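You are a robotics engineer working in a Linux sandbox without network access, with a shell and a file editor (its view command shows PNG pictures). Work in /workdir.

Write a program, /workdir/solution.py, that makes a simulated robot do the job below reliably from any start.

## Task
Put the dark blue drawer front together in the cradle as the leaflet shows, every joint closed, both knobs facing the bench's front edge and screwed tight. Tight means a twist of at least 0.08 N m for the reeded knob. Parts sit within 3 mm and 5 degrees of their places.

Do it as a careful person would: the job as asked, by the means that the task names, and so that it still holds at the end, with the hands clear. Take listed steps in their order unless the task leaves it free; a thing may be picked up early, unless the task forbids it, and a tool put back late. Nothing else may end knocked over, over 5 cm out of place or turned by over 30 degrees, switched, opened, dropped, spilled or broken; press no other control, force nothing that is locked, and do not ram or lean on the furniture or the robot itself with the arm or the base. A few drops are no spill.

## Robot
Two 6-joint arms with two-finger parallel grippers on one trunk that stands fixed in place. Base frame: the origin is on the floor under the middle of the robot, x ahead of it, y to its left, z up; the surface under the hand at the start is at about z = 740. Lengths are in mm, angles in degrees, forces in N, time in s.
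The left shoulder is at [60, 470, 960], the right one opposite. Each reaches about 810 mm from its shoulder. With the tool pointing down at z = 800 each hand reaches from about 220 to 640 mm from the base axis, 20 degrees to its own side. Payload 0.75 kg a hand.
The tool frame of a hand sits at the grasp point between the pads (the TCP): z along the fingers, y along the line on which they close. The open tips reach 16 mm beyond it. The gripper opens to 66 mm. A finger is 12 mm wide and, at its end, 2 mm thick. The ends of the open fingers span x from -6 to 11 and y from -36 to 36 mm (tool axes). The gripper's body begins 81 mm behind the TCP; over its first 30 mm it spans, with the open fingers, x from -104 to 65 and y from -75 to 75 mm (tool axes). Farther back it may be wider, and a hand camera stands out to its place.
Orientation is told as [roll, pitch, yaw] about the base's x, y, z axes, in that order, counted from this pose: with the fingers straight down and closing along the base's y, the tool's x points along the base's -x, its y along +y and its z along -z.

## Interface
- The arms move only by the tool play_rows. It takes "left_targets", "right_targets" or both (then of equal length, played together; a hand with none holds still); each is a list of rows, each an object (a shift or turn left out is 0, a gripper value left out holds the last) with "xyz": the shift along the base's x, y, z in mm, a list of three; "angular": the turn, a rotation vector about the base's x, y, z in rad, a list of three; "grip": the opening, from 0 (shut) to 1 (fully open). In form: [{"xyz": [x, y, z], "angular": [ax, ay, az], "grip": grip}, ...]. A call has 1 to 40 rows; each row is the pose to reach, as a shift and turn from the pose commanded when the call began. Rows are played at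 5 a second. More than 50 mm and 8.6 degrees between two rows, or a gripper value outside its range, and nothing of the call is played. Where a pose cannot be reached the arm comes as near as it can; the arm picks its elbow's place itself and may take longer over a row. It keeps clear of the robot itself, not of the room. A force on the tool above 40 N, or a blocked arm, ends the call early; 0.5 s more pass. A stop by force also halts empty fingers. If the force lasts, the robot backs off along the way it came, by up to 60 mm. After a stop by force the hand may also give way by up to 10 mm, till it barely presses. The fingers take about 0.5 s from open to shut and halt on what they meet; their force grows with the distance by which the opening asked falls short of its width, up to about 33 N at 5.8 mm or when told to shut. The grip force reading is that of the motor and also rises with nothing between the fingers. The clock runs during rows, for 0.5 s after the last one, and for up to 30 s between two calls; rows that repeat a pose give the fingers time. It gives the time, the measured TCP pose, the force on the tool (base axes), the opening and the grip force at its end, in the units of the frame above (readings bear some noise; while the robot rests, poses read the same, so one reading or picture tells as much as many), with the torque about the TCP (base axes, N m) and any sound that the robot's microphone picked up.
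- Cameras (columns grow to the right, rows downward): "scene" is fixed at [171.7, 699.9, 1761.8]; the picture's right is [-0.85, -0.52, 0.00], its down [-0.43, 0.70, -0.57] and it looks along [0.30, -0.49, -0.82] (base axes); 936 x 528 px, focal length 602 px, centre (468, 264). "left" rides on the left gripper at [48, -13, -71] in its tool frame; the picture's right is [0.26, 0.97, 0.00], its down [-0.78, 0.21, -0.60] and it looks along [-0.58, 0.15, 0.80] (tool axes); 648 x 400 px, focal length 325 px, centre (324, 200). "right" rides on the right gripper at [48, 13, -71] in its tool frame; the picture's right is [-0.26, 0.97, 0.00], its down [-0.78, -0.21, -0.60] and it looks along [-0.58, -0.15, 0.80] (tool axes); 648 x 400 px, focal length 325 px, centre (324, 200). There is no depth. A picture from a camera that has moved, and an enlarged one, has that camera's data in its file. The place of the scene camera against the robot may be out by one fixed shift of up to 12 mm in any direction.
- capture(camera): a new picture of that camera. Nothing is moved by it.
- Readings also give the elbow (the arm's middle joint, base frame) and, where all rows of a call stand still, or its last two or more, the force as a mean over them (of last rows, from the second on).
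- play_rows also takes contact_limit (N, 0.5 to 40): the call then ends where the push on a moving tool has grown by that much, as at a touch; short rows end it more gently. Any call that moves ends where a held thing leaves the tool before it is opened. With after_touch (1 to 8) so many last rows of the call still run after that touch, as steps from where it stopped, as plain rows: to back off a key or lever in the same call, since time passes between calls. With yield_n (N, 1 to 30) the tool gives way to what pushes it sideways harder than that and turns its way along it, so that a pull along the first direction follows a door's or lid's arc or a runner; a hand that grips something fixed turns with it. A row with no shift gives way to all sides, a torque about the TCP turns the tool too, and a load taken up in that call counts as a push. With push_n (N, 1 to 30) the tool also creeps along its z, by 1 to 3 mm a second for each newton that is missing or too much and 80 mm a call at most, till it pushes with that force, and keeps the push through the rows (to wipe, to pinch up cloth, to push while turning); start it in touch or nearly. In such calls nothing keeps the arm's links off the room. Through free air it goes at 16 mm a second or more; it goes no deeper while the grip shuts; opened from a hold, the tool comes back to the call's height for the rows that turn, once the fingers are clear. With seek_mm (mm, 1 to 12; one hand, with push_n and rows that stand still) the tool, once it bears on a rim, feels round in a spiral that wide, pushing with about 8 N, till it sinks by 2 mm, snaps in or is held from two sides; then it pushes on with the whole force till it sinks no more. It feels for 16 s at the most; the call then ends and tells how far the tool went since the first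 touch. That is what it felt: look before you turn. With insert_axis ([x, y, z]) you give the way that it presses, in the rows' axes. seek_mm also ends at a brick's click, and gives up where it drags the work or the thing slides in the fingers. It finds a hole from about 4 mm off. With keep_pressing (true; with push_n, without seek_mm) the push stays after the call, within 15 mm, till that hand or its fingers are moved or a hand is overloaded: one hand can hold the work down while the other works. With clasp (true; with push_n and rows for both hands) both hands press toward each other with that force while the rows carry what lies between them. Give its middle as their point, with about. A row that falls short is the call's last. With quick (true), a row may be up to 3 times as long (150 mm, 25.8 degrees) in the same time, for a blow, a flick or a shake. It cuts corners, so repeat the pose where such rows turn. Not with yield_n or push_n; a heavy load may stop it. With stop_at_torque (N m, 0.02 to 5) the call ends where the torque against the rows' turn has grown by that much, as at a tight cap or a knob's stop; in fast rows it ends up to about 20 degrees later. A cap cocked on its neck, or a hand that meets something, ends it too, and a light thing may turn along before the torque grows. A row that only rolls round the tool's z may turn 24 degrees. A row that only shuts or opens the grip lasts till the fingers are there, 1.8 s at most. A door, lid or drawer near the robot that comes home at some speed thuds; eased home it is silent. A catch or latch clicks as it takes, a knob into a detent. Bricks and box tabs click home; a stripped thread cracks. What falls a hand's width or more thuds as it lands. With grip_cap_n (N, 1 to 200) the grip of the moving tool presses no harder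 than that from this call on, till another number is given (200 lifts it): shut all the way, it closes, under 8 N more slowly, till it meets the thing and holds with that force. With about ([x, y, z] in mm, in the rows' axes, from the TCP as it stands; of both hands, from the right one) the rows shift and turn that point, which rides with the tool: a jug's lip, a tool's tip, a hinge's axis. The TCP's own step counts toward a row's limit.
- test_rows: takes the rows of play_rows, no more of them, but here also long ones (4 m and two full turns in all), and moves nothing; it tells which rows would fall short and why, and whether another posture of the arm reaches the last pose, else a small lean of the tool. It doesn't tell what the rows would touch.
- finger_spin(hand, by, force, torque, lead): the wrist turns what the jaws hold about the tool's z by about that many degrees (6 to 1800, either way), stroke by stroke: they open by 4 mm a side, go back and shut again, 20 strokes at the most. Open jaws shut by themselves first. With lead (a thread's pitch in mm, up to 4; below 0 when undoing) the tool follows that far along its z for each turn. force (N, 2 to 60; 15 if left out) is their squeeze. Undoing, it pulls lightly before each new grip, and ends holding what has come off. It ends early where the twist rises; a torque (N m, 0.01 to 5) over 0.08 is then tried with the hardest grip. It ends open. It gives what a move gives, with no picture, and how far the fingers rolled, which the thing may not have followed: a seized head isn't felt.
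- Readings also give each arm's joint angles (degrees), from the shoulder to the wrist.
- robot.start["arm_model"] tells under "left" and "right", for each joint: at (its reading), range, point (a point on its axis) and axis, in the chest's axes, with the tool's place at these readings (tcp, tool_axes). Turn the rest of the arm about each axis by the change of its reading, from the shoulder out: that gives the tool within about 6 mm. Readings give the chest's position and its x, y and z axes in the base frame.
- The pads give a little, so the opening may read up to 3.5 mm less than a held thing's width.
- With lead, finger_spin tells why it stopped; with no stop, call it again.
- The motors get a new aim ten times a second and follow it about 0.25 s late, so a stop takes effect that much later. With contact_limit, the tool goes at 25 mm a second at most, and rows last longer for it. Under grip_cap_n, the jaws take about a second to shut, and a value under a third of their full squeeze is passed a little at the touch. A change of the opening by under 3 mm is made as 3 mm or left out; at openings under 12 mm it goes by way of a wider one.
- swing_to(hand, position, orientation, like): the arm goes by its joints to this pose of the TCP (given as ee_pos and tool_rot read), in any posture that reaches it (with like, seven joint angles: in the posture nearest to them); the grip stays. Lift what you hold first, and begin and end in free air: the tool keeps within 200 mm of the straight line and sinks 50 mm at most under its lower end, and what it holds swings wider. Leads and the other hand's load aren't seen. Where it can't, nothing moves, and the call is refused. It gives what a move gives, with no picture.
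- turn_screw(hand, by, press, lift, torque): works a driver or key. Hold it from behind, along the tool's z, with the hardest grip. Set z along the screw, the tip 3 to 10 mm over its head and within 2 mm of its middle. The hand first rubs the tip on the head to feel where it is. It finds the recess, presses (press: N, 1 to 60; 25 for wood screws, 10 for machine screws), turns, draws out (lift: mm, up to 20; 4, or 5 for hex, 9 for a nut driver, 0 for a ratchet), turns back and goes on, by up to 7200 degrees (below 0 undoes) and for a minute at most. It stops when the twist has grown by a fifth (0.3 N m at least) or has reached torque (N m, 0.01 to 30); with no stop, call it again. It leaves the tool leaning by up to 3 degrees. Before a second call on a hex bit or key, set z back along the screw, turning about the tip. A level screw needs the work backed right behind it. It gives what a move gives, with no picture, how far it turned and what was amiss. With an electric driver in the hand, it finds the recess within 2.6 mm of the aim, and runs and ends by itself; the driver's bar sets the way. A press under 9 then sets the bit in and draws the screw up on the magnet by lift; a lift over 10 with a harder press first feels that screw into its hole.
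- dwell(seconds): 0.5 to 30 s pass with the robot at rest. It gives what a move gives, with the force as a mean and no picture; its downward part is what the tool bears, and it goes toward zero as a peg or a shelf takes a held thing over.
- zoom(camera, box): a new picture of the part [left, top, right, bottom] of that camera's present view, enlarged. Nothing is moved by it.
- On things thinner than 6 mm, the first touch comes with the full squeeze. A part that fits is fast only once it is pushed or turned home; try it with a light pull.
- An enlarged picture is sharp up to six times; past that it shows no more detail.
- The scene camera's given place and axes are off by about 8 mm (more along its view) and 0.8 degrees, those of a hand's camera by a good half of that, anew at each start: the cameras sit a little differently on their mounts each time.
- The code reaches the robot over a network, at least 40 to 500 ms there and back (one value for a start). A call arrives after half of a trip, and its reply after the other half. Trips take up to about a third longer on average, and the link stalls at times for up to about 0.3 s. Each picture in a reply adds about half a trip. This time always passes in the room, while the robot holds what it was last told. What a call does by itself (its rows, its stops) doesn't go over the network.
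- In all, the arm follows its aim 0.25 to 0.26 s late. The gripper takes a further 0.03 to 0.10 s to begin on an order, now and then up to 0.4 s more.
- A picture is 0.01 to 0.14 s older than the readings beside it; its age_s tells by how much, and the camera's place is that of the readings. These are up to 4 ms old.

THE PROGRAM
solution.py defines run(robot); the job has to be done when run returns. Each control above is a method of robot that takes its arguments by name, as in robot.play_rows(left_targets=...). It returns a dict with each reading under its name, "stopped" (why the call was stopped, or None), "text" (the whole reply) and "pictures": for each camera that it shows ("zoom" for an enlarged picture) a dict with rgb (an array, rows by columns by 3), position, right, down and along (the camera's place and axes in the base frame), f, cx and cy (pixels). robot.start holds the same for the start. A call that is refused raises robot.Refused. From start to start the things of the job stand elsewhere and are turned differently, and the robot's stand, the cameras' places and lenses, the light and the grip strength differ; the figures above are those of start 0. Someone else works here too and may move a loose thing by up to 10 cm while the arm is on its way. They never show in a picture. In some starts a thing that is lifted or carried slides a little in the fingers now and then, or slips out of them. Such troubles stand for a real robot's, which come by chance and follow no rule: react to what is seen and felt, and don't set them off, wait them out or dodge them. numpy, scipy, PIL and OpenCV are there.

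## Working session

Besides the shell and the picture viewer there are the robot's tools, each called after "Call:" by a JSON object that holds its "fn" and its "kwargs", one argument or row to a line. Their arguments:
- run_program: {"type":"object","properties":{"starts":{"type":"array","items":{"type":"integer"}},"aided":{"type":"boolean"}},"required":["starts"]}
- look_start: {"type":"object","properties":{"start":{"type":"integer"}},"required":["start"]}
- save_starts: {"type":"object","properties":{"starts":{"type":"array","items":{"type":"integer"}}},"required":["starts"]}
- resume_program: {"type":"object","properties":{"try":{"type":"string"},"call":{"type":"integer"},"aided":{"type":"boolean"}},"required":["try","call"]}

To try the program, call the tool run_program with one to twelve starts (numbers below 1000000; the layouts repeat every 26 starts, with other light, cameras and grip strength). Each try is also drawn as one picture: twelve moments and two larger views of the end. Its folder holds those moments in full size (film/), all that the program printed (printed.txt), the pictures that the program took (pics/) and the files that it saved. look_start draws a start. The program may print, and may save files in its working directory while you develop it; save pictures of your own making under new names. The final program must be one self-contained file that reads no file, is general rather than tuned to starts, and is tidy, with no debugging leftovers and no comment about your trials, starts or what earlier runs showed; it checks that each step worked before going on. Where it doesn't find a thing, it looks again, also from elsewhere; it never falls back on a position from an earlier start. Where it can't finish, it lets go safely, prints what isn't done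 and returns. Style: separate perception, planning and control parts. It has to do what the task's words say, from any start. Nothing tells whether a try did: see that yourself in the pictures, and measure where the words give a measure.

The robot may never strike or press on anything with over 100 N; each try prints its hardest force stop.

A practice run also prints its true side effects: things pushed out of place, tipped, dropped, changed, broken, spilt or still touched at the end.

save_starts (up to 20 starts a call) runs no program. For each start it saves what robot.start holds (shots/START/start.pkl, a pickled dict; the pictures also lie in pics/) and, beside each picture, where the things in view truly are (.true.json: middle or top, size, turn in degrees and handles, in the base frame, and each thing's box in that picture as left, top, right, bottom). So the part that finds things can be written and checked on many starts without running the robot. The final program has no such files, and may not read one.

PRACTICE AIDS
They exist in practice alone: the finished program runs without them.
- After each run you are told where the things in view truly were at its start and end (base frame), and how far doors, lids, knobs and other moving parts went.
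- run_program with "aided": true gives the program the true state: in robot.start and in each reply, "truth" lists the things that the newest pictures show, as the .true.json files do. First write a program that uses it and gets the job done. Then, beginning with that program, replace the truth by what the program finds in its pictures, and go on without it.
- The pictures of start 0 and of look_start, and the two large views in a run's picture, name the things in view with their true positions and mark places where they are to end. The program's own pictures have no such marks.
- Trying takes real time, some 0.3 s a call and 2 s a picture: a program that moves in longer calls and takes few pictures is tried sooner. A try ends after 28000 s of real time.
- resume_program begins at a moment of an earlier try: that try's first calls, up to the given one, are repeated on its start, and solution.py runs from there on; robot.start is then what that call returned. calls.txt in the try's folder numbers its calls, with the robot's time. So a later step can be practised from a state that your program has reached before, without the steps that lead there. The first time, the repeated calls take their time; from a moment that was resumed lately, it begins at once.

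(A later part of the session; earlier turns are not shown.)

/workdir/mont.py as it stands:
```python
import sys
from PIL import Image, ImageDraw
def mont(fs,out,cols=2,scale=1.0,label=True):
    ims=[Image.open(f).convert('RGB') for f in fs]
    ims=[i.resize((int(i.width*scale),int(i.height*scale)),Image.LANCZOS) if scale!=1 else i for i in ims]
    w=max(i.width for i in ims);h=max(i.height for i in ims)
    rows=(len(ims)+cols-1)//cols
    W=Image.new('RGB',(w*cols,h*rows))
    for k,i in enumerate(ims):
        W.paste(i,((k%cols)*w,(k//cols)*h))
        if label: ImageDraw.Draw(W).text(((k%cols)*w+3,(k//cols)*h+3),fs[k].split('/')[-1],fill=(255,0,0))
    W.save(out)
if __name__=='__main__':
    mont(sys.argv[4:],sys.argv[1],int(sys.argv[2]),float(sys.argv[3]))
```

```bash
cd /workdir/runs/028_start53 && python3 ../../mont.py /tmp/a.png 1 1 look0410.jpg look0425.jpg look0455.jpg look0572.jpg; cat /workdir/dev/c_edges.py
```

```text
# ======================================================================================
# Perception: pictures, and the edges that a model should show in them
# ======================================================================================


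class Picture:
    """A picture as brightness, warmth (red less blue) and green, in units of the bench's brightness."""

    def __init__(self, raw, balance=None):
        rgb = raw["rgb"].astype(np.float32)
        sparse = rgb[::4, ::4].reshape(-1, 3)
        level = sparse.mean(1)
        if balance is None:
            light = sparse[(level >= np.percentile(level, 75)) & (sparse.max(1) < 252)]
            balance = np.median(light / light.mean(1, keepdims=True), axis=0) if len(light) else np.ones(3)
        self.balance = balance
        mix = np.array([[1 / 3, 1 / 3, 1 / 3], [1, 0, -1], [-0.5, 1, -0.5]]) / balance
        mix /= max(np.percentile(level, 90), 110)
        self.channels = cv2.GaussianBlur(cv2.transform(rgb, mix.astype(np.float32)), (0, 0), 0.7)
        self.f, self.centre = raw["f"], np.array([raw["cx"], raw["cy"]]) - 0.5
        self.size = np.array(rgb.shape[1::-1])

    def pixels(self, camera, points):
        """Where points appear for a camera pose, and their depths."""
        local = (np.asarray(points) - camera[:3, 3]) @ camera[:3, :3]
        return self.f * local[..., :2] / np.maximum(local[..., 2:], 1e-3) + self.centre, local[..., 2]

    def rays(self, camera, pixels):
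        """The lines of sight through pixels, scaled to a depth of 1."""
        flat = (pixels - self.centre) / self.f
        return np.concatenate([flat, np.ones_like(flat[..., :1])], axis=-1) @ camera[:3, :3].T

    def shows(self, pixels, margin=0):
        return np.all((pixels >= margin) & (pixels <= self.size - 1 - margin), axis=-1)

    def read(self, pixels):
        return cv2.remap(self.channels, pixels.astype(np.float32), None, cv2.INTER_LINEAR,
                         borderMode=cv2.BORDER_REPLICATE)


def first_hits(eye, rays, placed):
    """For rays from the eye: the depth, body number, solid number and material of what each meets first."""
    depth = np.full(len(rays), np.inf)
    body, part, material = np.full((3, len(rays)), -1)
    directions = unit(rays)
    for b, (T, shape) in enumerate(placed):
        origin = (eye - T[:3, 3]) @ T[:3, :3]
        local = None
        for k, solid in enumerate(shape.solids):
            to_centre = T[:3, :3] @ (solid.centre - origin)
            beyond = to_centre @ to_centre - solid.radius ** 2
            near = np.flatnonzero(directions @ to_centre > (np.sqrt(beyond) if beyond > 0 else -np.inf))
            if not len(near):
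                continue
            if local is None:
                local = rays @ T[:3, :3]
            slope = solid.planes[:, :3] @ local[near].T
            slope[slope == 0] = 1e-12
            t = -(solid.planes[:, :3] @ origin + solid.planes[:, 3])[:, None] / slope
            enter = np.where(slope < 0, t, -np.inf).max(0)
            hit = (enter < np.where(slope > 0, t, np.inf).min(0)) & (enter > 0) & (enter < depth[near])
            near = near[hit]
            depth[near], body[near], part[near], material[near] = enter[hit], b, k, solid.material
    return depth, body, part, material


class Edges:
    """Points on the visible edges of some bodies in one picture, and what the picture shows across them."""

    CANDIDATES = 3

    def __init__(self, picture, camera, placed, wanted, spacing):
        self.picture = picture
        rows = np.vstack([np.zeros((0, 12))] + [self._sample(camera, *placed[b], b, spacing) for b in wanted])
        self.local, points, tangents = rows[:, 0:3], rows[:, 3:6], rows[:, 6:9]
        self.body, solid, crease = rows[:, 9].astype(int), rows[:, 10].astype(int), rows[:, 11] > 0
        self.pixels, self.depth = picture.pixels(camera, points)
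        along = unit(picture.pixels(camera, points + 0.1 * tangents)[0] - self.pixels)
        self.normal = np.c_[along[:, 1], -along[:, 0]]
        keep = self._classify(camera, placed, points, solid, crease)
        for name in ("local", "body", "pixels", "depth", "normal", "weights", "blur", "firm", "sure"):
            setattr(self, name, getattr(self, name)[keep])

    def _sample(self, camera, T, shape, number, spacing):
        """Rows of local point, point, tangent, body, solid and crease flag, evenly spaced in the picture."""
        picture = self.picture
        relative = inverse(camera) @ T
        sight = unit(inverse(relative)[:3, 3] - (shape.starts + shape.ends) / 2)
        a, b = (sight * shape.normal_a).sum(1), (sight * shape.normal_b).sum(1)
        shown = np.where((a > b)[:, None], shape.normal_a, shape.normal_b)
        mirroring = (np.abs(shown).max(1) > 0.999) & (np.maximum(a, b) < 0.17) & (np.maximum(a, b) > 0.03) & shape.glossy
        chosen = np.flatnonzero(np.where(shape.is_crease, np.minimum(a, b) > 0.08, (a * b < 0) & ~mirroring))
        flip = np.sign((cross(shape.normal_a + shape.normal_b, shape.ends - shape.starts) * -sight).sum(1))[chosen]
        start, end = shape.starts[chosen], shape.ends[chosen]
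        p, q = apply(relative, start), apply(relative, end)
        low, high = -picture.centre / picture.f, (picture.size - 1 - picture.centre) / picture.f
        walls = np.array([[1, 0, -low[0]], [0, 1, -low[1]], [-1, 0, high[0]], [0, -1, high[1]]])
        dp, dq = p @ walls.T, q @ walls.T
        crossing = dp / np.where(dp == dq, 1e-12, dp - dq)
        t0, t1 = np.where(dp < 0, crossing, 0).max(1), np.where(dq < 0, crossing, 1).min(1)
        inside = (t0 < t1) & ~((dp < 0) & (dq < 0)).any(1)
        p, q = p + t0[:, None] * (q - p), p + t1[:, None] * (q - p)
        zp, zq = np.maximum(p[:, 2], 1e-3), np.maximum(q[:, 2], 1e-3)
        length = picture.f * np.linalg.norm(p[:, :2] / zp[:, None] - q[:, :2] / zq[:, None], axis=1)
        count = np.where(inside, length / spacing + (chosen * 0.618) % 1, 0).astype(int)
        edge = np.repeat(np.arange(len(count)), count)
        s = (np.arange(len(edge)) - np.repeat(np.cumsum(count) - count, count) + 0.5) / count[edge]
        s = s * zp[edge] / (s * zp[edge] + (1 - s) * zq[edge])
        span = (end - start)[edge]
        local = start[edge] + (t0[edge] + s * (t1 - t0)[edge])[:, None] * span
        tangents = unit(span) @ T[:3, :3].T * np.where(flip[edge] < 0, -1, 1)[:, None]
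        return np.c_[local, apply(T, local), tangents, np.full(len(edge), number),
                     shape.owner[chosen][edge], shape.is_crease[chosen][edge]]

    def _classify(self, camera, placed, points, solid, crease):
        """Finds what lies on both sides of each point, and from that the change of colour to expect."""
        n = len(points)
        side = np.vstack([self.pixels - 1.5 * self.normal, self.pixels + 3.0 * self.normal])
        depth, body, part, material = first_hits(camera[:3, 3], self.picture.rays(camera, side), placed)
        own = (body == np.tile(self.body, 2)) & (part == np.tile(solid, 2))
        inner, outer, behind = material[:n], material[n:], depth[n:] - self.depth
        slack = 2 + 8 * self.depth / self.picture.f
        keep = own[:n] & self.picture.shows(self.pixels, 3) & np.where(crease, own[n:], behind > -slack)
        keep &= crease | (inner != outer) | (behind > 5)
        self.weights = CONTRAST[inner, outer]
        self.firm = self.weights.any(1) | (crease & (inner == BRASS))
        keep &= self.firm | np.isin(inner, (PAINT, WOOD))
        self.blur = np.where(self.firm, np.where(inner == BRASS, 0.15, 0.08), np.where(crease, 0.5, 0.3))
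        self.blur[(behind < slack) & ~crease] = 0.4
        self.sure = self.firm & (outer != ROBOT) & ~((outer == WOOD) & (behind < 45)) & ((inner != ROBOT) | (outer != PAINT))
        return keep

    def strength(self, change, level):
        """How well changes of colour about some levels (one row of each for each point) agree with the expected ones."""
        light = level[..., :1] + 0.08
        change = change / light
        change[..., 1:] -= change[..., :1] * level[..., 1:] / light
        expected = np.einsum("nkc,nc->nk", change, self.weights)
        return np.where(self.weights.any(1)[:, None], expected, np.hypot(0.6 * change[..., 0], change[..., 1]))

    def agreement(self, shifts, width):
        """How well all points together lie on edges of some width, for each column of their shifts."""
        places, half = self.pixels[:, None] + shifts, self.normal[:, None] * width
        outer, inner = self.picture.read(places + half), self.picture.read(places - half)
        return np.clip(self.strength(outer - inner, (outer + inner) / 2), 0, np.where(self.firm, 0.3, 0.1)[:, None]).sum(0)

    def search(self, reach, spacing):
        """Finds the clearest few edges within reach (pixels) along each point's normal."""
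        steps = np.arange(-reach - 4, reach + 5)
        line = self.pixels[:, None] + steps[:, None] * self.normal[:, None]
        along = (self.normal[:, ::-1] * (1, -1))[:, None] * min(spacing / 4, 2.0)
        profile = sum(self.picture.read(line + k * along) for k in (-1, 0, 1)) / 3
        response = self.strength(profile[:, 4:-2] - profile[:, 2:-4], (profile[:, 6:] + profile[:, :-6]) / 2)
        before, here, after = response[:, :-2], response[:, 1:-1], response[:, 2:]
        peak = (here >= before) & (here > after) & (here > 0.04) & self.picture.shows(line[:, 4:-4], 1)
        score = np.where(peak, here, 0)
        best = np.argsort(-score, axis=1)[:, :self.CANDIDATES]
        fraction = 0.5 * (after - before) / np.maximum(2 * here - before - after, 1e-6)
        self.offsets = np.take_along_axis(steps[4:-4] + np.clip(fraction, -0.5, 0.5), best, 1)
        score = np.take_along_axis(score, best, 1)
        self.scores = np.minimum(score / 0.14, 1) * score / np.maximum(score[:, :1], 1e-6)

    def linearise(self, camera, poses):
        """Each point's shift in the picture since it was sampled, and the twist rates of both its coordinates."""
        points = np.zeros_like(self.local)
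        for b in np.unique(self.body):
            points[self.body == b] = apply(poses[b], self.local[self.body == b])
        pixels, depth = self.picture.pixels(camera, points)
        flat = (pixels - self.picture.centre) / self.picture.f
        rate = (camera[:3, :2].T - flat[:, :, None] * camera[:3, 2]) * (self.picture.f / depth)[:, None, None]
        return pixels - self.pixels, np.concatenate([cross(points[:, None], rate), rate], axis=-1)

    def misfit(self, shift, tolerance):
        """The way from each point to its likeliest edge, in pixels, and how far that edge is trusted."""
        ways = self.offsets - (shift * self.normal).sum(1)[:, None]
        trust = self.scores / (1 + (ways / tolerance[:, None]) ** 2) ** 2
        best = trust.argmax(1)[:, None]
        return np.take_along_axis(ways, best, 1)[:, 0], np.take_along_axis(trust, best, 1)[:, 0]
```

View /tmp/a.png

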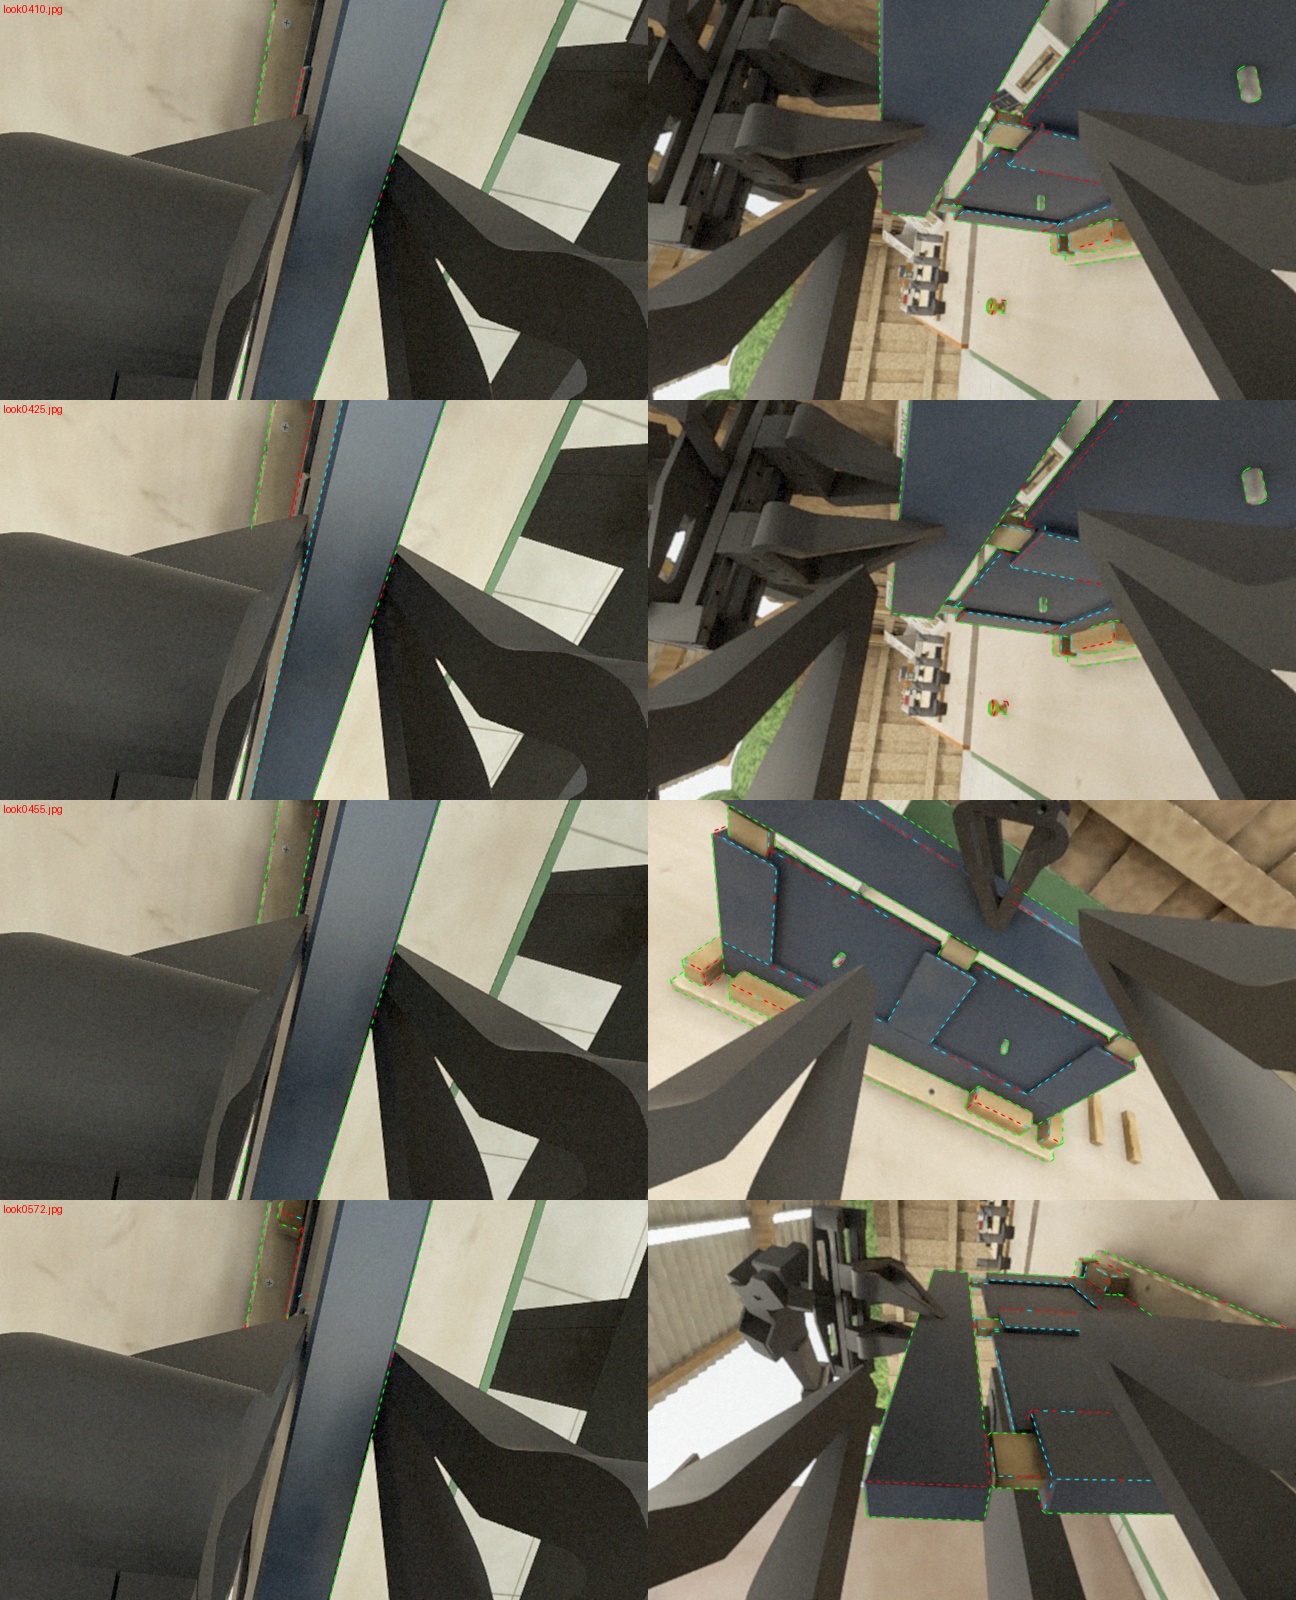

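```bash
cd /workdir && wc -l dev/*.py && cat b.sh && cat dev/k_job.py
```

```text
   264 dev/a_geom.py
   128 dev/b_parts.py
   180 dev/c_edges.py
   303 dev/d_belief.py
   179 dev/e_search.py
   465 dev/f_scene.py
   632 dev/g_plan.py
   160 dev/h_drive.py
   252 dev/i_hands.py
   397 dev/j_skills.py
   202 dev/k_job.py
   187 dev/y_debug.py
     8 dev/z_run.py
  3357 total
#!/bin/bash
cat "$@" > /workdir/solution.py


# ======================================================================================
# Control: the job
# ======================================================================================


class Job(Fitter):
    """Follows the leaflet's steps."""

    PIECES_OF_WORK, SETBACKS, CORRECTIONS = 70, 16, 3

    def __init__(self, robot):
        super().__init__(robot)
        self.steps = assembly()
        self.slots, self.top = [slot for step in self.steps[1:] for slot in step], self.steps[-2][0]
        self.failures = self.reseatings = self.straightenings = 0
        self.stale, self.faults, self.moved = False, [], set()
        for hand in SIDE:
            self.scene.place_camera(hand, self.scene.view(hand, robot.start["pictures"][hand]))

    def take_stock(self):
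        """Finds every thing's place, and which way round it lies."""
        if self.stale or self.scene.missing():
            self.stale = False
            self.survey()
        self.identify()

    def strike_out(self):
        """Opens the slots again whose parts are gone from them."""
        self.steps[0][0].thing = self.scene.cradle
        for slot in self.slots:
            if slot.thing not in self.scene.things:
                slot.thing, slot.fast = None, False

    def move_aside(self, thing, slot=None):
        """Lays a held part down where it can be taken for a slot, or else where it is out of the way."""
        space, cradle = self.space(), self.scene.pose(self.scene.cradle)
        if not slot:
            space = built(space, [slot for slot in self.slots if slot.kind is not KNOB], cradle)
        option = Planner(space, thing, slot).resting_place(thing.holder, self.grasp_of(thing), self.is_bare)
        if not option:
            raise Setback(f"there is no room to lay the {thing.family} down")
        self.moved.add(thing)
        self.lay_down(thing, option)

    def clear_away(self, things):
        """Moves the first of some loose parts that can be taken out of the way; False if none can."""
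        for thing in things:
            option = Planner(self.space(), thing).best_pick()
            if option:
                self.pick(thing, option)
                self.move_aside(thing)
                return True
        return False

    def fill(self, slots):
        """Fills one of some slots, unless a part first has to be moved away that they would shut in."""
        scene, space, kind = self.scene, self.space(), slots[0].kind
        trapped = [thing for thing in scene.loose()
                   if thing not in self.moved and shut_in(space, thing, slots, scene.pose(scene.cradle))]
        parts = [thing for thing in trapped if thing.kind is kind][:1]
        stuck = [thing for thing in trapped if thing not in parts]
        if self.clear_away(stuck):
            return
        parts = parts or [thing for thing in scene.loose() if thing.kind is kind]
        options = [Option(option.cost, option.arm, option.grasp, slot=slot, thing=thing)
                   for slot, thing in itertools.product(slots, parts)
                   if (option := Planner(space, thing, slot).best_pick())]
        choice = cheapest(options)
        if stuck or not choice:
            if self.clear_away(part for thing in stuck or parts for part in obstacles(space, thing)):
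                return
        if not choice:
            self.room.widen()
            raise Setback(f"no part for the {slots[0].title} can be taken")
        self.pick(choice.thing, choice)
        self.deliver(choice.thing, sorted(slots, key=lambda slot: slot is not choice.slot))

    def deliver(self, thing, slots):
        """Puts a held part into one of some slots, if need be by the other hand, or else lays it down."""
        slots = [slot for slot in slots if slot.kind is thing.kind and not slot.thing]
        for _ in range(2):
            planners = [Planner(self.space(), thing, slot) for slot in slots]
            for planner in planners:
                put = planner.put(thing.holder, self.grasp_of(thing), STRETCH)
                if put:
                    return self.insert(planner.slot, thing, put)
            meeting = next(filter(None, (planner.handover(thing.holder, self.grasp_of(thing)) for planner in planners)), None)
            if not meeting:
                break
            self.pass_on(thing, meeting)
        self.move_aside(thing, *slots[:1])

    def next_slots(self):
        """The slots of the first step that aren't done."""
        return next(filter(None, ([slot for slot in step if not slot.fast] for step in self.steps[1:])), [])

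    def inspect(self):
        """Looks at the front from both ends; returns the slots that gape, those out of place, and its top's lean in mm."""
        scene, slots = self.scene, [slot for slot in self.slots if slot.thing]
        cradle = scene.pose(scene.cradle)
        for hand, s in SIDE.items():
            points = apply(cradle, list(itertools.product([-12], (-60 * s, -180 * s), (35, 120, 200))))
            goal = self.viewpoint(hand, points, facing=unit((-1, -1.2 * s, 0.7)), nearest=220)
            self.travel(goal, FULL_OPENING) if goal else self.park(hand)
        for slot in slots:
            scene.belief.loosen(slot.thing.name, spread(0.4, 0.6))
        scene.sway()
        self.expect([self.view(hand) for hand in SIDE], self.top.thing)
        cradle, gaping, astray = scene.pose(scene.cradle), [], []
        for slot in slots:
            distance, angle = gap(scene.pose(slot.thing), slot.nominal(cradle))
            if slot.kind is RAIL and self.offsets(slot, slot.thing)[0].max() > 2.2:
                gaping.append(slot)
            if distance > (3 if slot.kind is RAIL else 4) or angle > 5 * DEG:
                astray.append(slot)
        return gaping, astray, abs(apply(inverse(cradle), scene.pose(self.top.thing)[:3, 3])[0])

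    def check_front(self):
        """Inspects the front, and corrects what can be corrected; it is then inspected again."""
        gaping, astray, lean = self.inspect()
        if gaping and self.reseatings < self.CORRECTIONS:
            self.reseatings += 1
            self.top.fast = False
        elif (astray or lean > 2) and not self.next_slots() and self.straightenings < self.CORRECTIONS:
            self.straightenings += 1
            self.straighten(self.top)
        else:
            self.faults = gaping + astray

    def advance(self):
        """Does the next piece of work; returns whether there is none left."""
        self.strike_out()
        for hand in SIDE:
            if self.scene.held(hand):
                self.deliver(self.scene.held(hand), self.next_slots() if self.failures < 3 else [])
                return False
        slots = self.next_slots()
        slack = next((slot for slot in slots if slot.thing), None)
        if self.stale or self.scene.missing() or self.scene.identify():
            self.take_stock()
        elif self.faults is None and self.top.fast:
            self.check_front()
        elif slack and slack.kind is KNOB:
            self.faults = None
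            self.tighten(slack, self.top)
        elif slack:
            self.reseat(slack)
        elif slots:
            self.fill(slots)
        else:
            return True
        return False

    def recover(self, trouble):
        """Forgets what has turned out to be wrong; after two failures in a row, all is looked over again."""
        print(f"Setback: {trouble}")
        self.failures += 1
        self.stale = self.failures > 1
        for hand in filter(self.scene.held, SIDE):
            self.grip(hand, 0)
            if not self.grips(hand):
                self.scene.remove(self.scene.held(hand))
        if isinstance(trouble, Lost) and trouble.thing in self.scene.loose():
            self.scene.remove(trouble.thing)
        self.sync()

    def attempt(self, work):
        """Does some work and returns its result, or None after a setback."""
        try:
            return work()
        except (Setback, self.robot.Refused, np.linalg.LinAlgError) as trouble:
            self.recover(trouble)
            return None

    def carry_out(self):
        setbacks = 0
        for _ in range(self.PIECES_OF_WORK):
            finished = self.attempt(self.advance)
            if finished is None:
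                setbacks += 1
            else:
                self.failures = 0
            if finished or setbacks == self.SETBACKS:
                break
        for thing in filter(None, map(self.scene.held, SIDE)):
            self.attempt(lambda: self.move_aside(thing))
        for hand in 2 * list(SIDE):
            self.attempt(lambda: self.park(hand))

    def report(self):
        undone = [slot.title for slot in self.slots if not slot.fast or slot in (self.faults or [])]
        if undone:
            return "Not done: " + ", ".join(undone)
        return "The drawer front is done." if self.faults is not None else "Not done: the last check"


def run(robot):
    job = Job(robot)
    job.carry_out()
    print(job.report())
```

```bash
cd /workdir && cat dev/f_scene.py
```

```text
# ======================================================================================
# Perception: the scene as it is known
# ======================================================================================


class Thing:
    """A thing of the job. It lies loose, is held by a hand, or is placed in the cradle."""

    def __init__(self, name, family, kind):
        self.name, self.family, self.kind, self.frame = name, family, kind, Frame(name)
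        self.holder, self.grasp, self.placed = None, None, False
        self.grooves, self.identified = {}, family not in ("rail", "upright")


class Scene:
    """The things, the arms' true postures and the cameras' true places."""

    NUMBERS = {"rail": 2, "panel": 2, "upright": 3, "cradle": 1, "knob": 2}
    SCENE_CAMERA = spread(0.8, (10, 10, 16))
    PROOF = {"rail": 0.65, "panel": 0.65, "upright": 0.65, "cradle": 0.65, "knob": 0.52}

    def __init__(self, start):
        self.belief, self.things, self.fallen = Belief(), [], set()
        self.names, self.balances = itertools.count(), {}
        self.tools, self.opening, self.q = {}, {}, {}
        for hand in SIDE:
            self.belief.put(hand, np.zeros(13), ToolFrame.ERRORS)
            self.belief.put(hand + " play", np.zeros(6), ToolFrame.PLAY)
            self.belief.put(hand + " camera", nominal_mount(hand), spread(0.4, (2.8, 2.8, 4.5)))
            self.tools[hand] = ToolFrame(hand, hand + " play", joint_angles(hand, tool_reading(start, hand)), 0)
        self.belief.put("scene camera", camera_reading(start["pictures"]["scene"]), self.SCENE_CAMERA)

    def read(self, q, opening):
        """Takes in the arms' readings."""
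        self.opening = dict(opening)
        for hand, tool in self.tools.items():
            travel = np.abs(q[hand] - tool.q)
            if travel.max() > 0.2 * DEG:
                self.belief.fade(tool.play, np.exp(-travel / (8 * DEG) - travel.max()), ToolFrame.PLAY)
                self.belief.loosen(hand, 0.02 * np.sqrt(min(travel.max(), 1)) * ToolFrame.ERRORS)
            tool.q, tool.torques = q[hand], Posture(hand, q[hand]).weight_torques(*self.load(hand))

    @property
    def cradle(self):
        return next((thing for thing in self.things if thing.kind is CRADLE), None)

    def held(self, hand):
        return next((thing for thing in self.things if thing.holder == hand), None)

    def load(self, hand):
        thing = self.held(hand)
        return (thing.kind.mass, self.belief.values[thing.name][:3, 3]) if thing else (0.0, np.zeros(3))

    def pose(self, thing):
        return self.belief.pose(thing.frame)

    def tool(self, hand):
        return self.belief.pose(self.tools[hand])

    def camera(self, name):
        return Frame(name + " camera", self.tools.get(name))

    def readings_for(self, hand, tool):
        """The joint readings at which the tool truly has this pose; None if it is out of reach."""
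        q = joint_angles(hand, shifted(tool, -self.belief.values[hand][10:]))
        if q is None:
            return None
        return q - self.tools[hand].slack(self.belief.values, Posture(hand, q).weight_torques(*self.load(hand)))

    def loose(self, family=None):
        return [t for t in self.things if not (t.placed or t.holder) and family in (None, t.family)]

    def missing(self):
        return [family for family, number in self.NUMBERS.items()
                if sum(thing.family == family for thing in self.things) < number]

    def add(self, family, kind, T, sigma):
        thing = Thing(f"{family} {next(self.names)}", family, kind)
        self.belief.put(thing.name, T, sigma)
        self.things.append(thing)
        return thing

    def remove(self, thing):
        """Forgets a thing, and whatever sits on it."""
        for child in [t for t in self.things if t.frame.parent is thing.frame]:
            self.remove(child)
        if thing.holder or thing.placed:
            self.fallen.add(thing.family)
        self.things.remove(thing)
        self.belief.drop(thing.name)

    def turn(self, thing, by):
        """Gives a held thing other axes, in which it looks the same."""
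        self.belief.turn(thing.name, by)
        thing.grasp = thing.grasp.turned(inverse(by))

    def attach(self, thing, parent, T, sigma):
        thing.frame.parent = parent
        self.belief.put(thing.name, T, sigma)

    def hold(self, hand, thing, grasp):
        """Notes that a hand has shut on a thing, which squares it and centres it between the pads."""
        T = self.belief.relative(thing.frame, self.tools[hand])[0]
        closing, spot = T[:3, :3] @ grasp.tool[:3, 1], apply(T, grasp.tool[:3, 3])
        if thing.kind is KNOB or grasp.swivels:
            closing, spot = unit(EY - T[1, 0] * T[:3, 0]), apply(T, grasp.tool[0, 3] * EX)
        square = rotation(cross(closing, EY))
        T = pose(square @ T[:3, :3], square @ (T[:3, 3] - spot) + spot * (1, 0, 1))
        thing.holder, thing.grasp, thing.placed = hand, grasp, False
        self.attach(thing, self.tools[hand], T, spread((1.2, 1.5, 1.2), (1.5, 0.8, 1.5), T[:3, :3].T))

    def let_go(self, thing):
        """Notes that a thing now rests on the bench."""
        thing.holder = thing.grasp = None
        self.attach(thing, None, self.pose(thing), spread(1, 1.2))

    def seat(self, thing, base, offset):
        """Notes that a thing now sits in its joint on another, though perhaps not quite home."""
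        thing.holder, thing.grasp, thing.placed = None, None, True
        self.attach(thing, base.frame, offset, spread(0.6, (0.5, 0.7, 2.5)))

    def sway(self):
        """Notes that the front may have leant over in its cradle, and its parts a little in their joints."""
        def lean(things, degrees, height):
            twist, values = degrees * DEG * np.r_[EY, cross(height * EZ, EY)], self.belief.values
            self.belief.loosen_together({t.name: np.linalg.solve(twists(values[t.name]), twist) for t in things})

        for rail in [t for t in self.things if t.placed and t.frame.parent is self.cradle.frame]:
            parts = [t for t in self.things if t.frame.parent is rail.frame]
            rocking, play = (3.0, 0.25) if any(part.kind is RAIL for part in parts) else (1.2, 0.6)
            lean([rail], rocking, PLATE + 10)
            for group in [parts] + [[part] for part in parts]:
                lean(group, 0.6 * play, RAIL_HEIGHT / 2 - 5)
            for part in parts:
                self._flatten(part, play)

    def _flatten(self, part, play):
        """Takes a part of the front to lie in the plane of the bottom rail, but for some degrees of play."""
        T = self.belief.values[part.name]
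        flat = pose(rotation(cross(T[:3, 0] * T[0, 0], EX)) @ T[:3, :3], T[:3, 3] * (0, 1, 1))
        self.belief.loosen(part.name, play * spread((0, 0.3, 0.5), (0.6, 0, 0)))
        self.belief.observe(part.frame, part.frame.parent, flat, play * spread((200, 1.5, 1.5), (2.5, 200, 200)))

    # Views

    def robot_bodies(self, tools):
        bodies = []
        for hand, tool in tools.items():
            posture = Posture(hand, tool.q)
            bodies += [(Fixed(pose(None, side * self.opening[hand] / 2 * EY), tool), shape)
                       for side, shape in FINGERS.items()]
            bodies += [(tool, HAND_BODY), (Fixed(posture.fore_frame), FOREARM_BODY),
                       (Fixed(posture.upper_frame), UPPER_ARM_BODY)]
        return bodies + [(None, ROBOT_BASE), (None, BENCH_TOP)]

    def view(self, camera, raw, zoomed=False, lasting=False):
        """A view of a new picture. A lasting one stays valid when the arms have moved on."""
        picture = Picture(raw, self.balances.get(camera) if zoomed else None)
        self.balances[camera] = picture.balance
        tools = self.tools
        if lasting:
            tools = {hand: ToolFrame(hand, tool.play, tool.q, tool.torques) for hand, tool in tools.items()}
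            if camera in tools:
                tools[camera].play = f"past play {next(self.names)}"
                self.belief.put(tools[camera].play, np.zeros(6), ToolFrame.PLAY)
        return View(picture, Frame(camera + " camera", tools.get(camera)), self.robot_bodies(tools))

    def forget_views(self):
        for name in [name for name in self.belief.values if name.startswith("past play")]:
            self.belief.drop(name)

    def bodies(self):
        return [(thing.frame, thing.kind.shape) for thing in self.things]

    def fit(self, views, things, sweep=True):
        bodies = self.bodies()
        return Fit(self.belief, [view.with_bodies(bodies) for view in views], [t.frame for t in things]).run(sweep)

    def place_camera(self, hand, view):
        """Finds where a hand's camera truly sits, from the fingers that it sees."""
        fingers = [frame for frame, shape in view.bodies
                   if shape in FINGERS.values() and frame.parent is view.camera.parent]
        name = hand + " camera"
        for scale in (1.0, 0.3):
            self.belief.put(name, self.belief.values[name], scale * spread(0.4, (2.8, 2.8, 4.5)))
            fit = Fit(self.belief, [view], fingers, 12).run()
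            fit.accept()
        self.belief.loosen(name, spread(0.1, 0.3))
        return min(fit.support(finger)[0] for finger in fingers) > 0.5

    def track(self, views, watched):
        """Takes in some views; returns those of the watched things that they don't show where they should be."""
        rest = [thing for thing in self.things if thing not in watched]
        fit = self.fit(views, rest)
        found, expected = fit.total()
        if found >= 0.5 * expected:
            fit.accept()
            for thing in [thing for thing in self.loose() if thing in rest]:
                share, count = fit.support(thing.frame)
                if share < 0.25 and 20 < count < found and not self._follow(views, thing):
                    self.remove(thing)
        return [thing for thing in watched if not self._follow(views, thing)]

    def _follow(self, views, thing):
        """Finds a thing again that may have slid a little, slid by more, or been turned."""
        before, usual = self.belief.state(), None
        best = (0.35 if thing.holder else 0.5, None)
        for start, size, handicap, enough in list(self._guesses(thing)):
            if best[0] > enough:
                break
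            self.belief.values[thing.name] = before[0][thing.name] @ start
            self.belief.loosen(thing.name, self._slide_doubt(thing, size))
            fit = self.fit(views, [thing])
            found, expected = fit.counts[thing.frame]
            usual = expected if usual is None else usual
            score = found / max(expected, usual, 1) - handicap * (1 + 30 / (found + 10))
            score -= np.clip(0.003 * (fit.surprise() - 20), 0, 0.12)
            if usual <= 8:
                score = bool(thing.holder or thing.placed) - handicap
            if score > best[0]:
                fit.accept()
                best = (score, self.belief.state())
            self.belief.restore(before)
        self.belief.restore(best[1] or before)
        return bool(best[1])

    def _guesses(self, thing):
        """Where a thing may be: a move in its axes, a doubt, a handicap, and the score that makes the guess needless."""
        yield np.eye(4), 0.4, 0, 1
        yield np.eye(4), 5, 0.045, 0.93
        if thing.kind is PANEL and (thing.grasp.swivels if thing.holder else not thing.placed):
            yield pose(rot_x(np.pi / 2)), 5, 0.06, 0.91
        if thing.kind is KNOB and thing in self.loose():
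            T = self.pose(thing)
            yield from ((inverse(T) @ there, 4, 0.07, 0.78) for there in tumbled(KNOB, T))
            return
        pivots = [pose(R) for R in (rot_z(np.pi / 2), np.eye(3), rot_x(np.pi / 2))]
        if thing.holder:
            pivots = [inverse(self.belief.values[thing.name])] + pivots[:thing.grasp.swivels]
        for angle, pivot in itertools.product((15, -15, 30, -30, 45, -45)[:6 if thing.holder else 2], pivots):
            yield pivot @ pose(rot_y(angle * DEG)) @ inverse(pivot), 5, 0.15, 0.6

    def _slide_doubt(self, thing, size):
        if not thing.holder:
            rolls = thing.kind is KNOB and not thing.placed
            turn, shift = ((0.2, 0.2, 2), (1, 1, 0.2)) if rolls else ((0.4, 0.4, 1), 1)
            return size * spread(turn, shift, self.pose(thing)[:3, :3].T)
        root = spread((0.3 * size, size, 0.3 * size), (size, 0.2 * size, size), self.belief.values[thing.name][:3, :3].T)
        rocks = thing.kind is KNOB
        return np.c_[root, spread(size * np.array([2 * thing.grasp.swivels, rocks, rocks]), 0)]

    # Telling parts apart

    @staticmethod
    def narrow_face(thing, side):
        """A narrow long face of a rail or upright: its normal and a grid of points across and along it."""
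        normal, along = (side * EZ, 130 * EY) if thing.family == "rail" else (side * EY, 40 * EZ)
        return normal, 22.5 * normal + np.arange(-8, 9)[:, None, None] * EX + np.linspace(-1, 1, 15)[:, None] * along

    def read_grooves(self, view, thing):
        """Notes for each narrow face that the view shows well whether it has the dark stripe of a groove."""
        T, camera = self.pose(thing), self.belief.pose(view.camera)
        placed = [(self.belief.pose(frame), shape) for frame, shape in self.bodies() + view.bodies]
        for side in (-1, 1):
            normal, points = self.narrow_face(thing, side)
            pixels, depth = view.picture.pixels(camera, apply(T, points))
            lips = pixels[[0, -1]].reshape(-1, 2)
            met = first_hits(camera[:3, 3], view.picture.rays(camera, lips), placed)[0]
            shown = ((np.abs(met - depth[[0, -1]].ravel()) < 2) & view.picture.shows(lips, 2)).reshape(2, -1).all(0)
            sight = apply(inverse(T), camera[:3, 3]) - points[8]
            shown &= (np.abs(sight[:, 0]) < 1.6 * sight @ normal) & (np.linalg.norm(pixels[0] - pixels[-1], axis=1) > 11)
            if shown.sum() >= 4:
                profile = view.picture.read(pixels[:, shown])[..., 0].mean(1)
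                dip = min(profile[k] / min(profile[1:k].max(), profile[k + 1:-1].max()) for k in range(4, 13))
                thing.grooves.setdefault(side, []).append(dip)

    def grooved(self, thing, side):
        """Whether a narrow face has a groove; None if that isn't known."""
        dip = np.median(thing.grooves.get(side, [0.6]))
        return None if 0.5 < dip < 0.7 else bool(dip < 0.6)

    def identify(self):
        """Settles each rail's and upright's kind and which way round it lies; returns the faces still to be seen."""
        unseen = []
        for thing in self.loose("rail") + self.loose("upright"):
            faces = {side: self.grooved(thing, side) for side in (-1, 1)}
            kinds = [t.kind for t in self.things if t.family == "upright" and t is not thing and t.identified]
            one_groove = thing.family == "rail" or MUNTIN in kinds or False in faces.values()
            if thing.identified:
                continue
            if thing.family == "upright" and (all(faces.values()) or kinds.count(STILE) == 2):
                thing.kind, thing.identified = MUNTIN, True
            elif one_groove and faces[-1] != faces[1]:
                thing.kind, thing.identified = RAIL if thing.family == "rail" else STILE, True
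                if faces[-1] or faces[1] is False:
                    self.belief.turn(thing.name, HALF_TURN_X)
            else:
                unseen += [(thing, side) for side in (-1, 1) if faces[side] is None or faces[-1] is faces[1] is False]
                continue
            return self.identify()
        return unseen

    # Finding things

    def bench_map(self, views):
        sights = []
        for view in views:
            camera = self.belief.pose(view.camera)
            placed = [(self.belief.pose(frame), shape) for frame, shape in view.bodies + self.bodies()
                      if shape is not BENCH_TOP and shape is not CRADLE.shape]
            sights.append((view.picture, camera, silhouette(view.picture, camera, placed)))
        return BenchMap(sights)

    def relax(self, share):
        """Forgets a share of what is known of the cameras and of where things are."""
        for hand in SIDE:
            self.belief.loosen(hand, share * ToolFrame.ERRORS)
        self.belief.loosen("scene camera", share * self.SCENE_CAMERA)
        for thing in self.things:
            if thing.frame.parent is None:
                self.belief.loosen(thing.name, share * self._rest_doubt(thing.family, self.pose(thing), 5, 12))

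    def align(self, view):
        """Corrects a camera's pose by the things known so far; False if it belies them, None if it shows too little."""
        fit = self.fit([view], self.things)
        found, expected = fit.total()
        if found < max(0.65 * expected, 25):
            return None if expected < 40 else False
        fit.accept()
        self.relax(0.1)
        return True

    def survey(self, views):
        """Finds what is missing. Takes in each view as soon as known things tie it to the others, or else on trust."""
        tied, rest = [], sorted(views, key=lambda view: view.camera.parent is not None)
        while rest:
            verdicts = {view: self.align(view) for view in rest}
            blank = [view for view in rest if verdicts[view] is None]
            fresh = [view for view in rest if verdicts[view]] or blank[:1 if self.missing() else None]
            if not fresh:
                break
            tied, rest = tied + fresh, [view for view in rest if view not in fresh]
            self._refit(tied)
            self.discover(tied if self.things else fresh)
        self._refit(tied)
        if self.missing():
            self.discover(tied, thorough=True)
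            self._refit(tied)
        self._review(tied)
        return tied

    def start_over(self):
        """Forgets the loose things, an empty cradle, and what they have taught about the cameras."""
        for thing in self.loose():
            self.remove(thing)
        if self.things == [self.cradle]:
            self.remove(self.cradle)
        self.relax(1.0)

    def _review(self, views):
        """Seeks anew each part that the views bear out poorly; it stays as it was unless it turns up with a better fit."""
        fit = self.fit(views, self.things, False)
        for thing in [thing for thing in self.things if thing.kind is not CRADLE and not thing.holder]:
            share, count = fit.support(thing.frame)
            if thing in self.things and count > 10 and share < (0.4 if thing.placed else self.PROOF[thing.family] + 0.25):
                things, state = list(self.things), self.belief.state()
                self.remove(thing)
                self._refit(views)
                self.discover(views, thorough=thing.placed or thing.family in self.fallen)
                again = self._refit(views)
                shares = [again.support(t.frame)[0] for t in self.loose(thing.family) if t not in things]
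                if max(shares, default=0) < share + 0.05:
                    self.things = things
                    self.belief.restore(state)

    def _refit(self, views):
        """Fits everything anew to some views, and forgets the loose things that they don't bear out."""
        self.relax(0.5 * bool(self.things))
        fit = self.fit(views, self.things, False)
        wide = Fit(self.belief, fit.views, fit.wanted).reach_out().run(False)
        fit = max(fit, wide, key=lambda fit: fit.total()[0])
        fit.accept()
        for thing in self.loose():
            share, count = fit.support(thing.frame)
            if share < self.PROOF[thing.family] + 0.05 and count > 8 or not self._on_bench(thing.kind, self.pose(thing)):
                self.remove(thing)
        return fit

    def discover(self, views, thorough=False):
        """Looks for all missing things in some views, the large ones first; if thorough, also for tumbled ones."""
        for family in self.missing():
            while family in self.missing():
                best = (self.PROOF[family], None)
                for kind, T, slant in self._candidates(self.bench_map(views), family, thorough):
                    for turn in (0, np.pi / 2) if kind is PANEL else (0,):
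                        best = max(best, self._try(views, family, kind, T @ pose(rot_x(turn)), slant), key=lambda b: b[0])
                    if best[0] > 0.93:
                        break
                if best[1] is None:
                    break
                self._adopt(views[0].camera, family, *best[1:])

    def _candidates(self, bench, family, thorough):
        """Kinds and poses that a missing thing may have, the likeliest first, each with the doubt of its slant."""
        matches = sorted(((score, pattern.kind, T) for pattern in PATTERNS[family]
                          for score, T in bench.match(pattern, 3) if score > pattern.least), key=lambda match: -match[0])
        yield from ((kind, T, 0) for _, kind, T in matches)
        for slant in [1] * (family == "knob" and family in self.fallen) + [5] * (thorough and family != "cradle"):
            yield from ((kind, there, slant) for _, kind, T in matches[:3] for there in tumbled(kind, T))

    @staticmethod
    def _rest_doubt(family, T, turn, shift, slant=0):
        tilt, up = np.maximum({"panel": (5, 6), "cradle": (0.02, 0.05)}.get(family, (0.5, 0.5)), slant)
        return spread((tilt, tilt, turn), (shift, shift, up), T[:3, :3].T)

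    def _try(self, views, family, kind, T, slant):
        """How well a thing fits the views when it lies about like this: a score, its kind, pose and doubt."""
        before = self.belief.state()
        self.belief.cov *= 0.02
        turn = 10 if kind is KNOB else 2.5 + slant / 2
        thing = self.add(family, kind, T, self._rest_doubt(family, T, turn, 3.5 + slant / 3, slant))
        fit = self.fit(views, [thing]).run(False)
        fit.accept()
        share, count = fit.support(thing.frame)
        T, doubt = self.pose(thing), np.linalg.cholesky(self.belief.doubt(thing.frame))
        self.things.remove(thing)
        self.belief.restore(before)
        score = share * count / (count + 2) - 0.03 * np.sqrt(slant)
        possible = self._on_bench(kind, T) and (kind is CRADLE or not self._occupied(kind, T))
        return score * possible, kind, T, doubt

    def _adopt(self, camera, family, kind, T, doubt):
        """Takes in a new thing, whose pose is known as that camera sees it."""
        thing = self.add(family, kind, T, self._rest_doubt(family, T, 15, 80))
        thing.placed = kind is CRADLE
        self.belief.observe(thing.frame, camera, inverse(self.belief.pose(camera)) @ T,
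                            np.c_[2 * doubt, spread((3, 3, 0), (0, 0, 30), T[:3, :3].T)])
        self._lay_flat(thing)

    @staticmethod
    def _on_bench(kind, T):
        return apply(T, kind.probes)[:, 0].mean() > BENCH_FRONT - 3

    def _occupied(self, kind, T):
        """Whether a part at this pose would have its core in another one, or reach well into the cradle."""
        def inside(points, thing, blocks, depth):
            points = apply(inverse(self.pose(thing)) @ T, points)
            return any((np.abs(points - centre) < half - depth).all(1).any() for centre, half in blocks)

        core = (kind.probes + kind.blocks[0][0]) / 2
        return any(inside(kind.probes, thing, CRADLE.blocks, 5) if thing.kind is CRADLE
                   else inside(core, thing, thing.kind.blocks[:1], 0) for thing in self.things)

    def _lay_flat(self, thing):
        """Takes a part that lies nearly flat on the bench to lie exactly so."""
        T = self.pose(thing)
        up = np.round(T[2, :3])
        if T[2, :3] @ up > np.cos(1.5 * DEG) and np.abs(up).sum() == 1:
            flat = pose(rotation(cross(T[:3, :3] @ up, EZ)) @ T[:3, :3], T[:3, 3])
            height = apply(flat, thing.kind.probes)[:, 2].min() - BENCH_Z
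            if abs(height) < 2.5:
                self.belief.observe(thing.frame, None, shifted(flat, -height * EZ),
                                    spread((0.2, 0.2, 40), (50, 50, 0.3), T[:3, :3].T))
```

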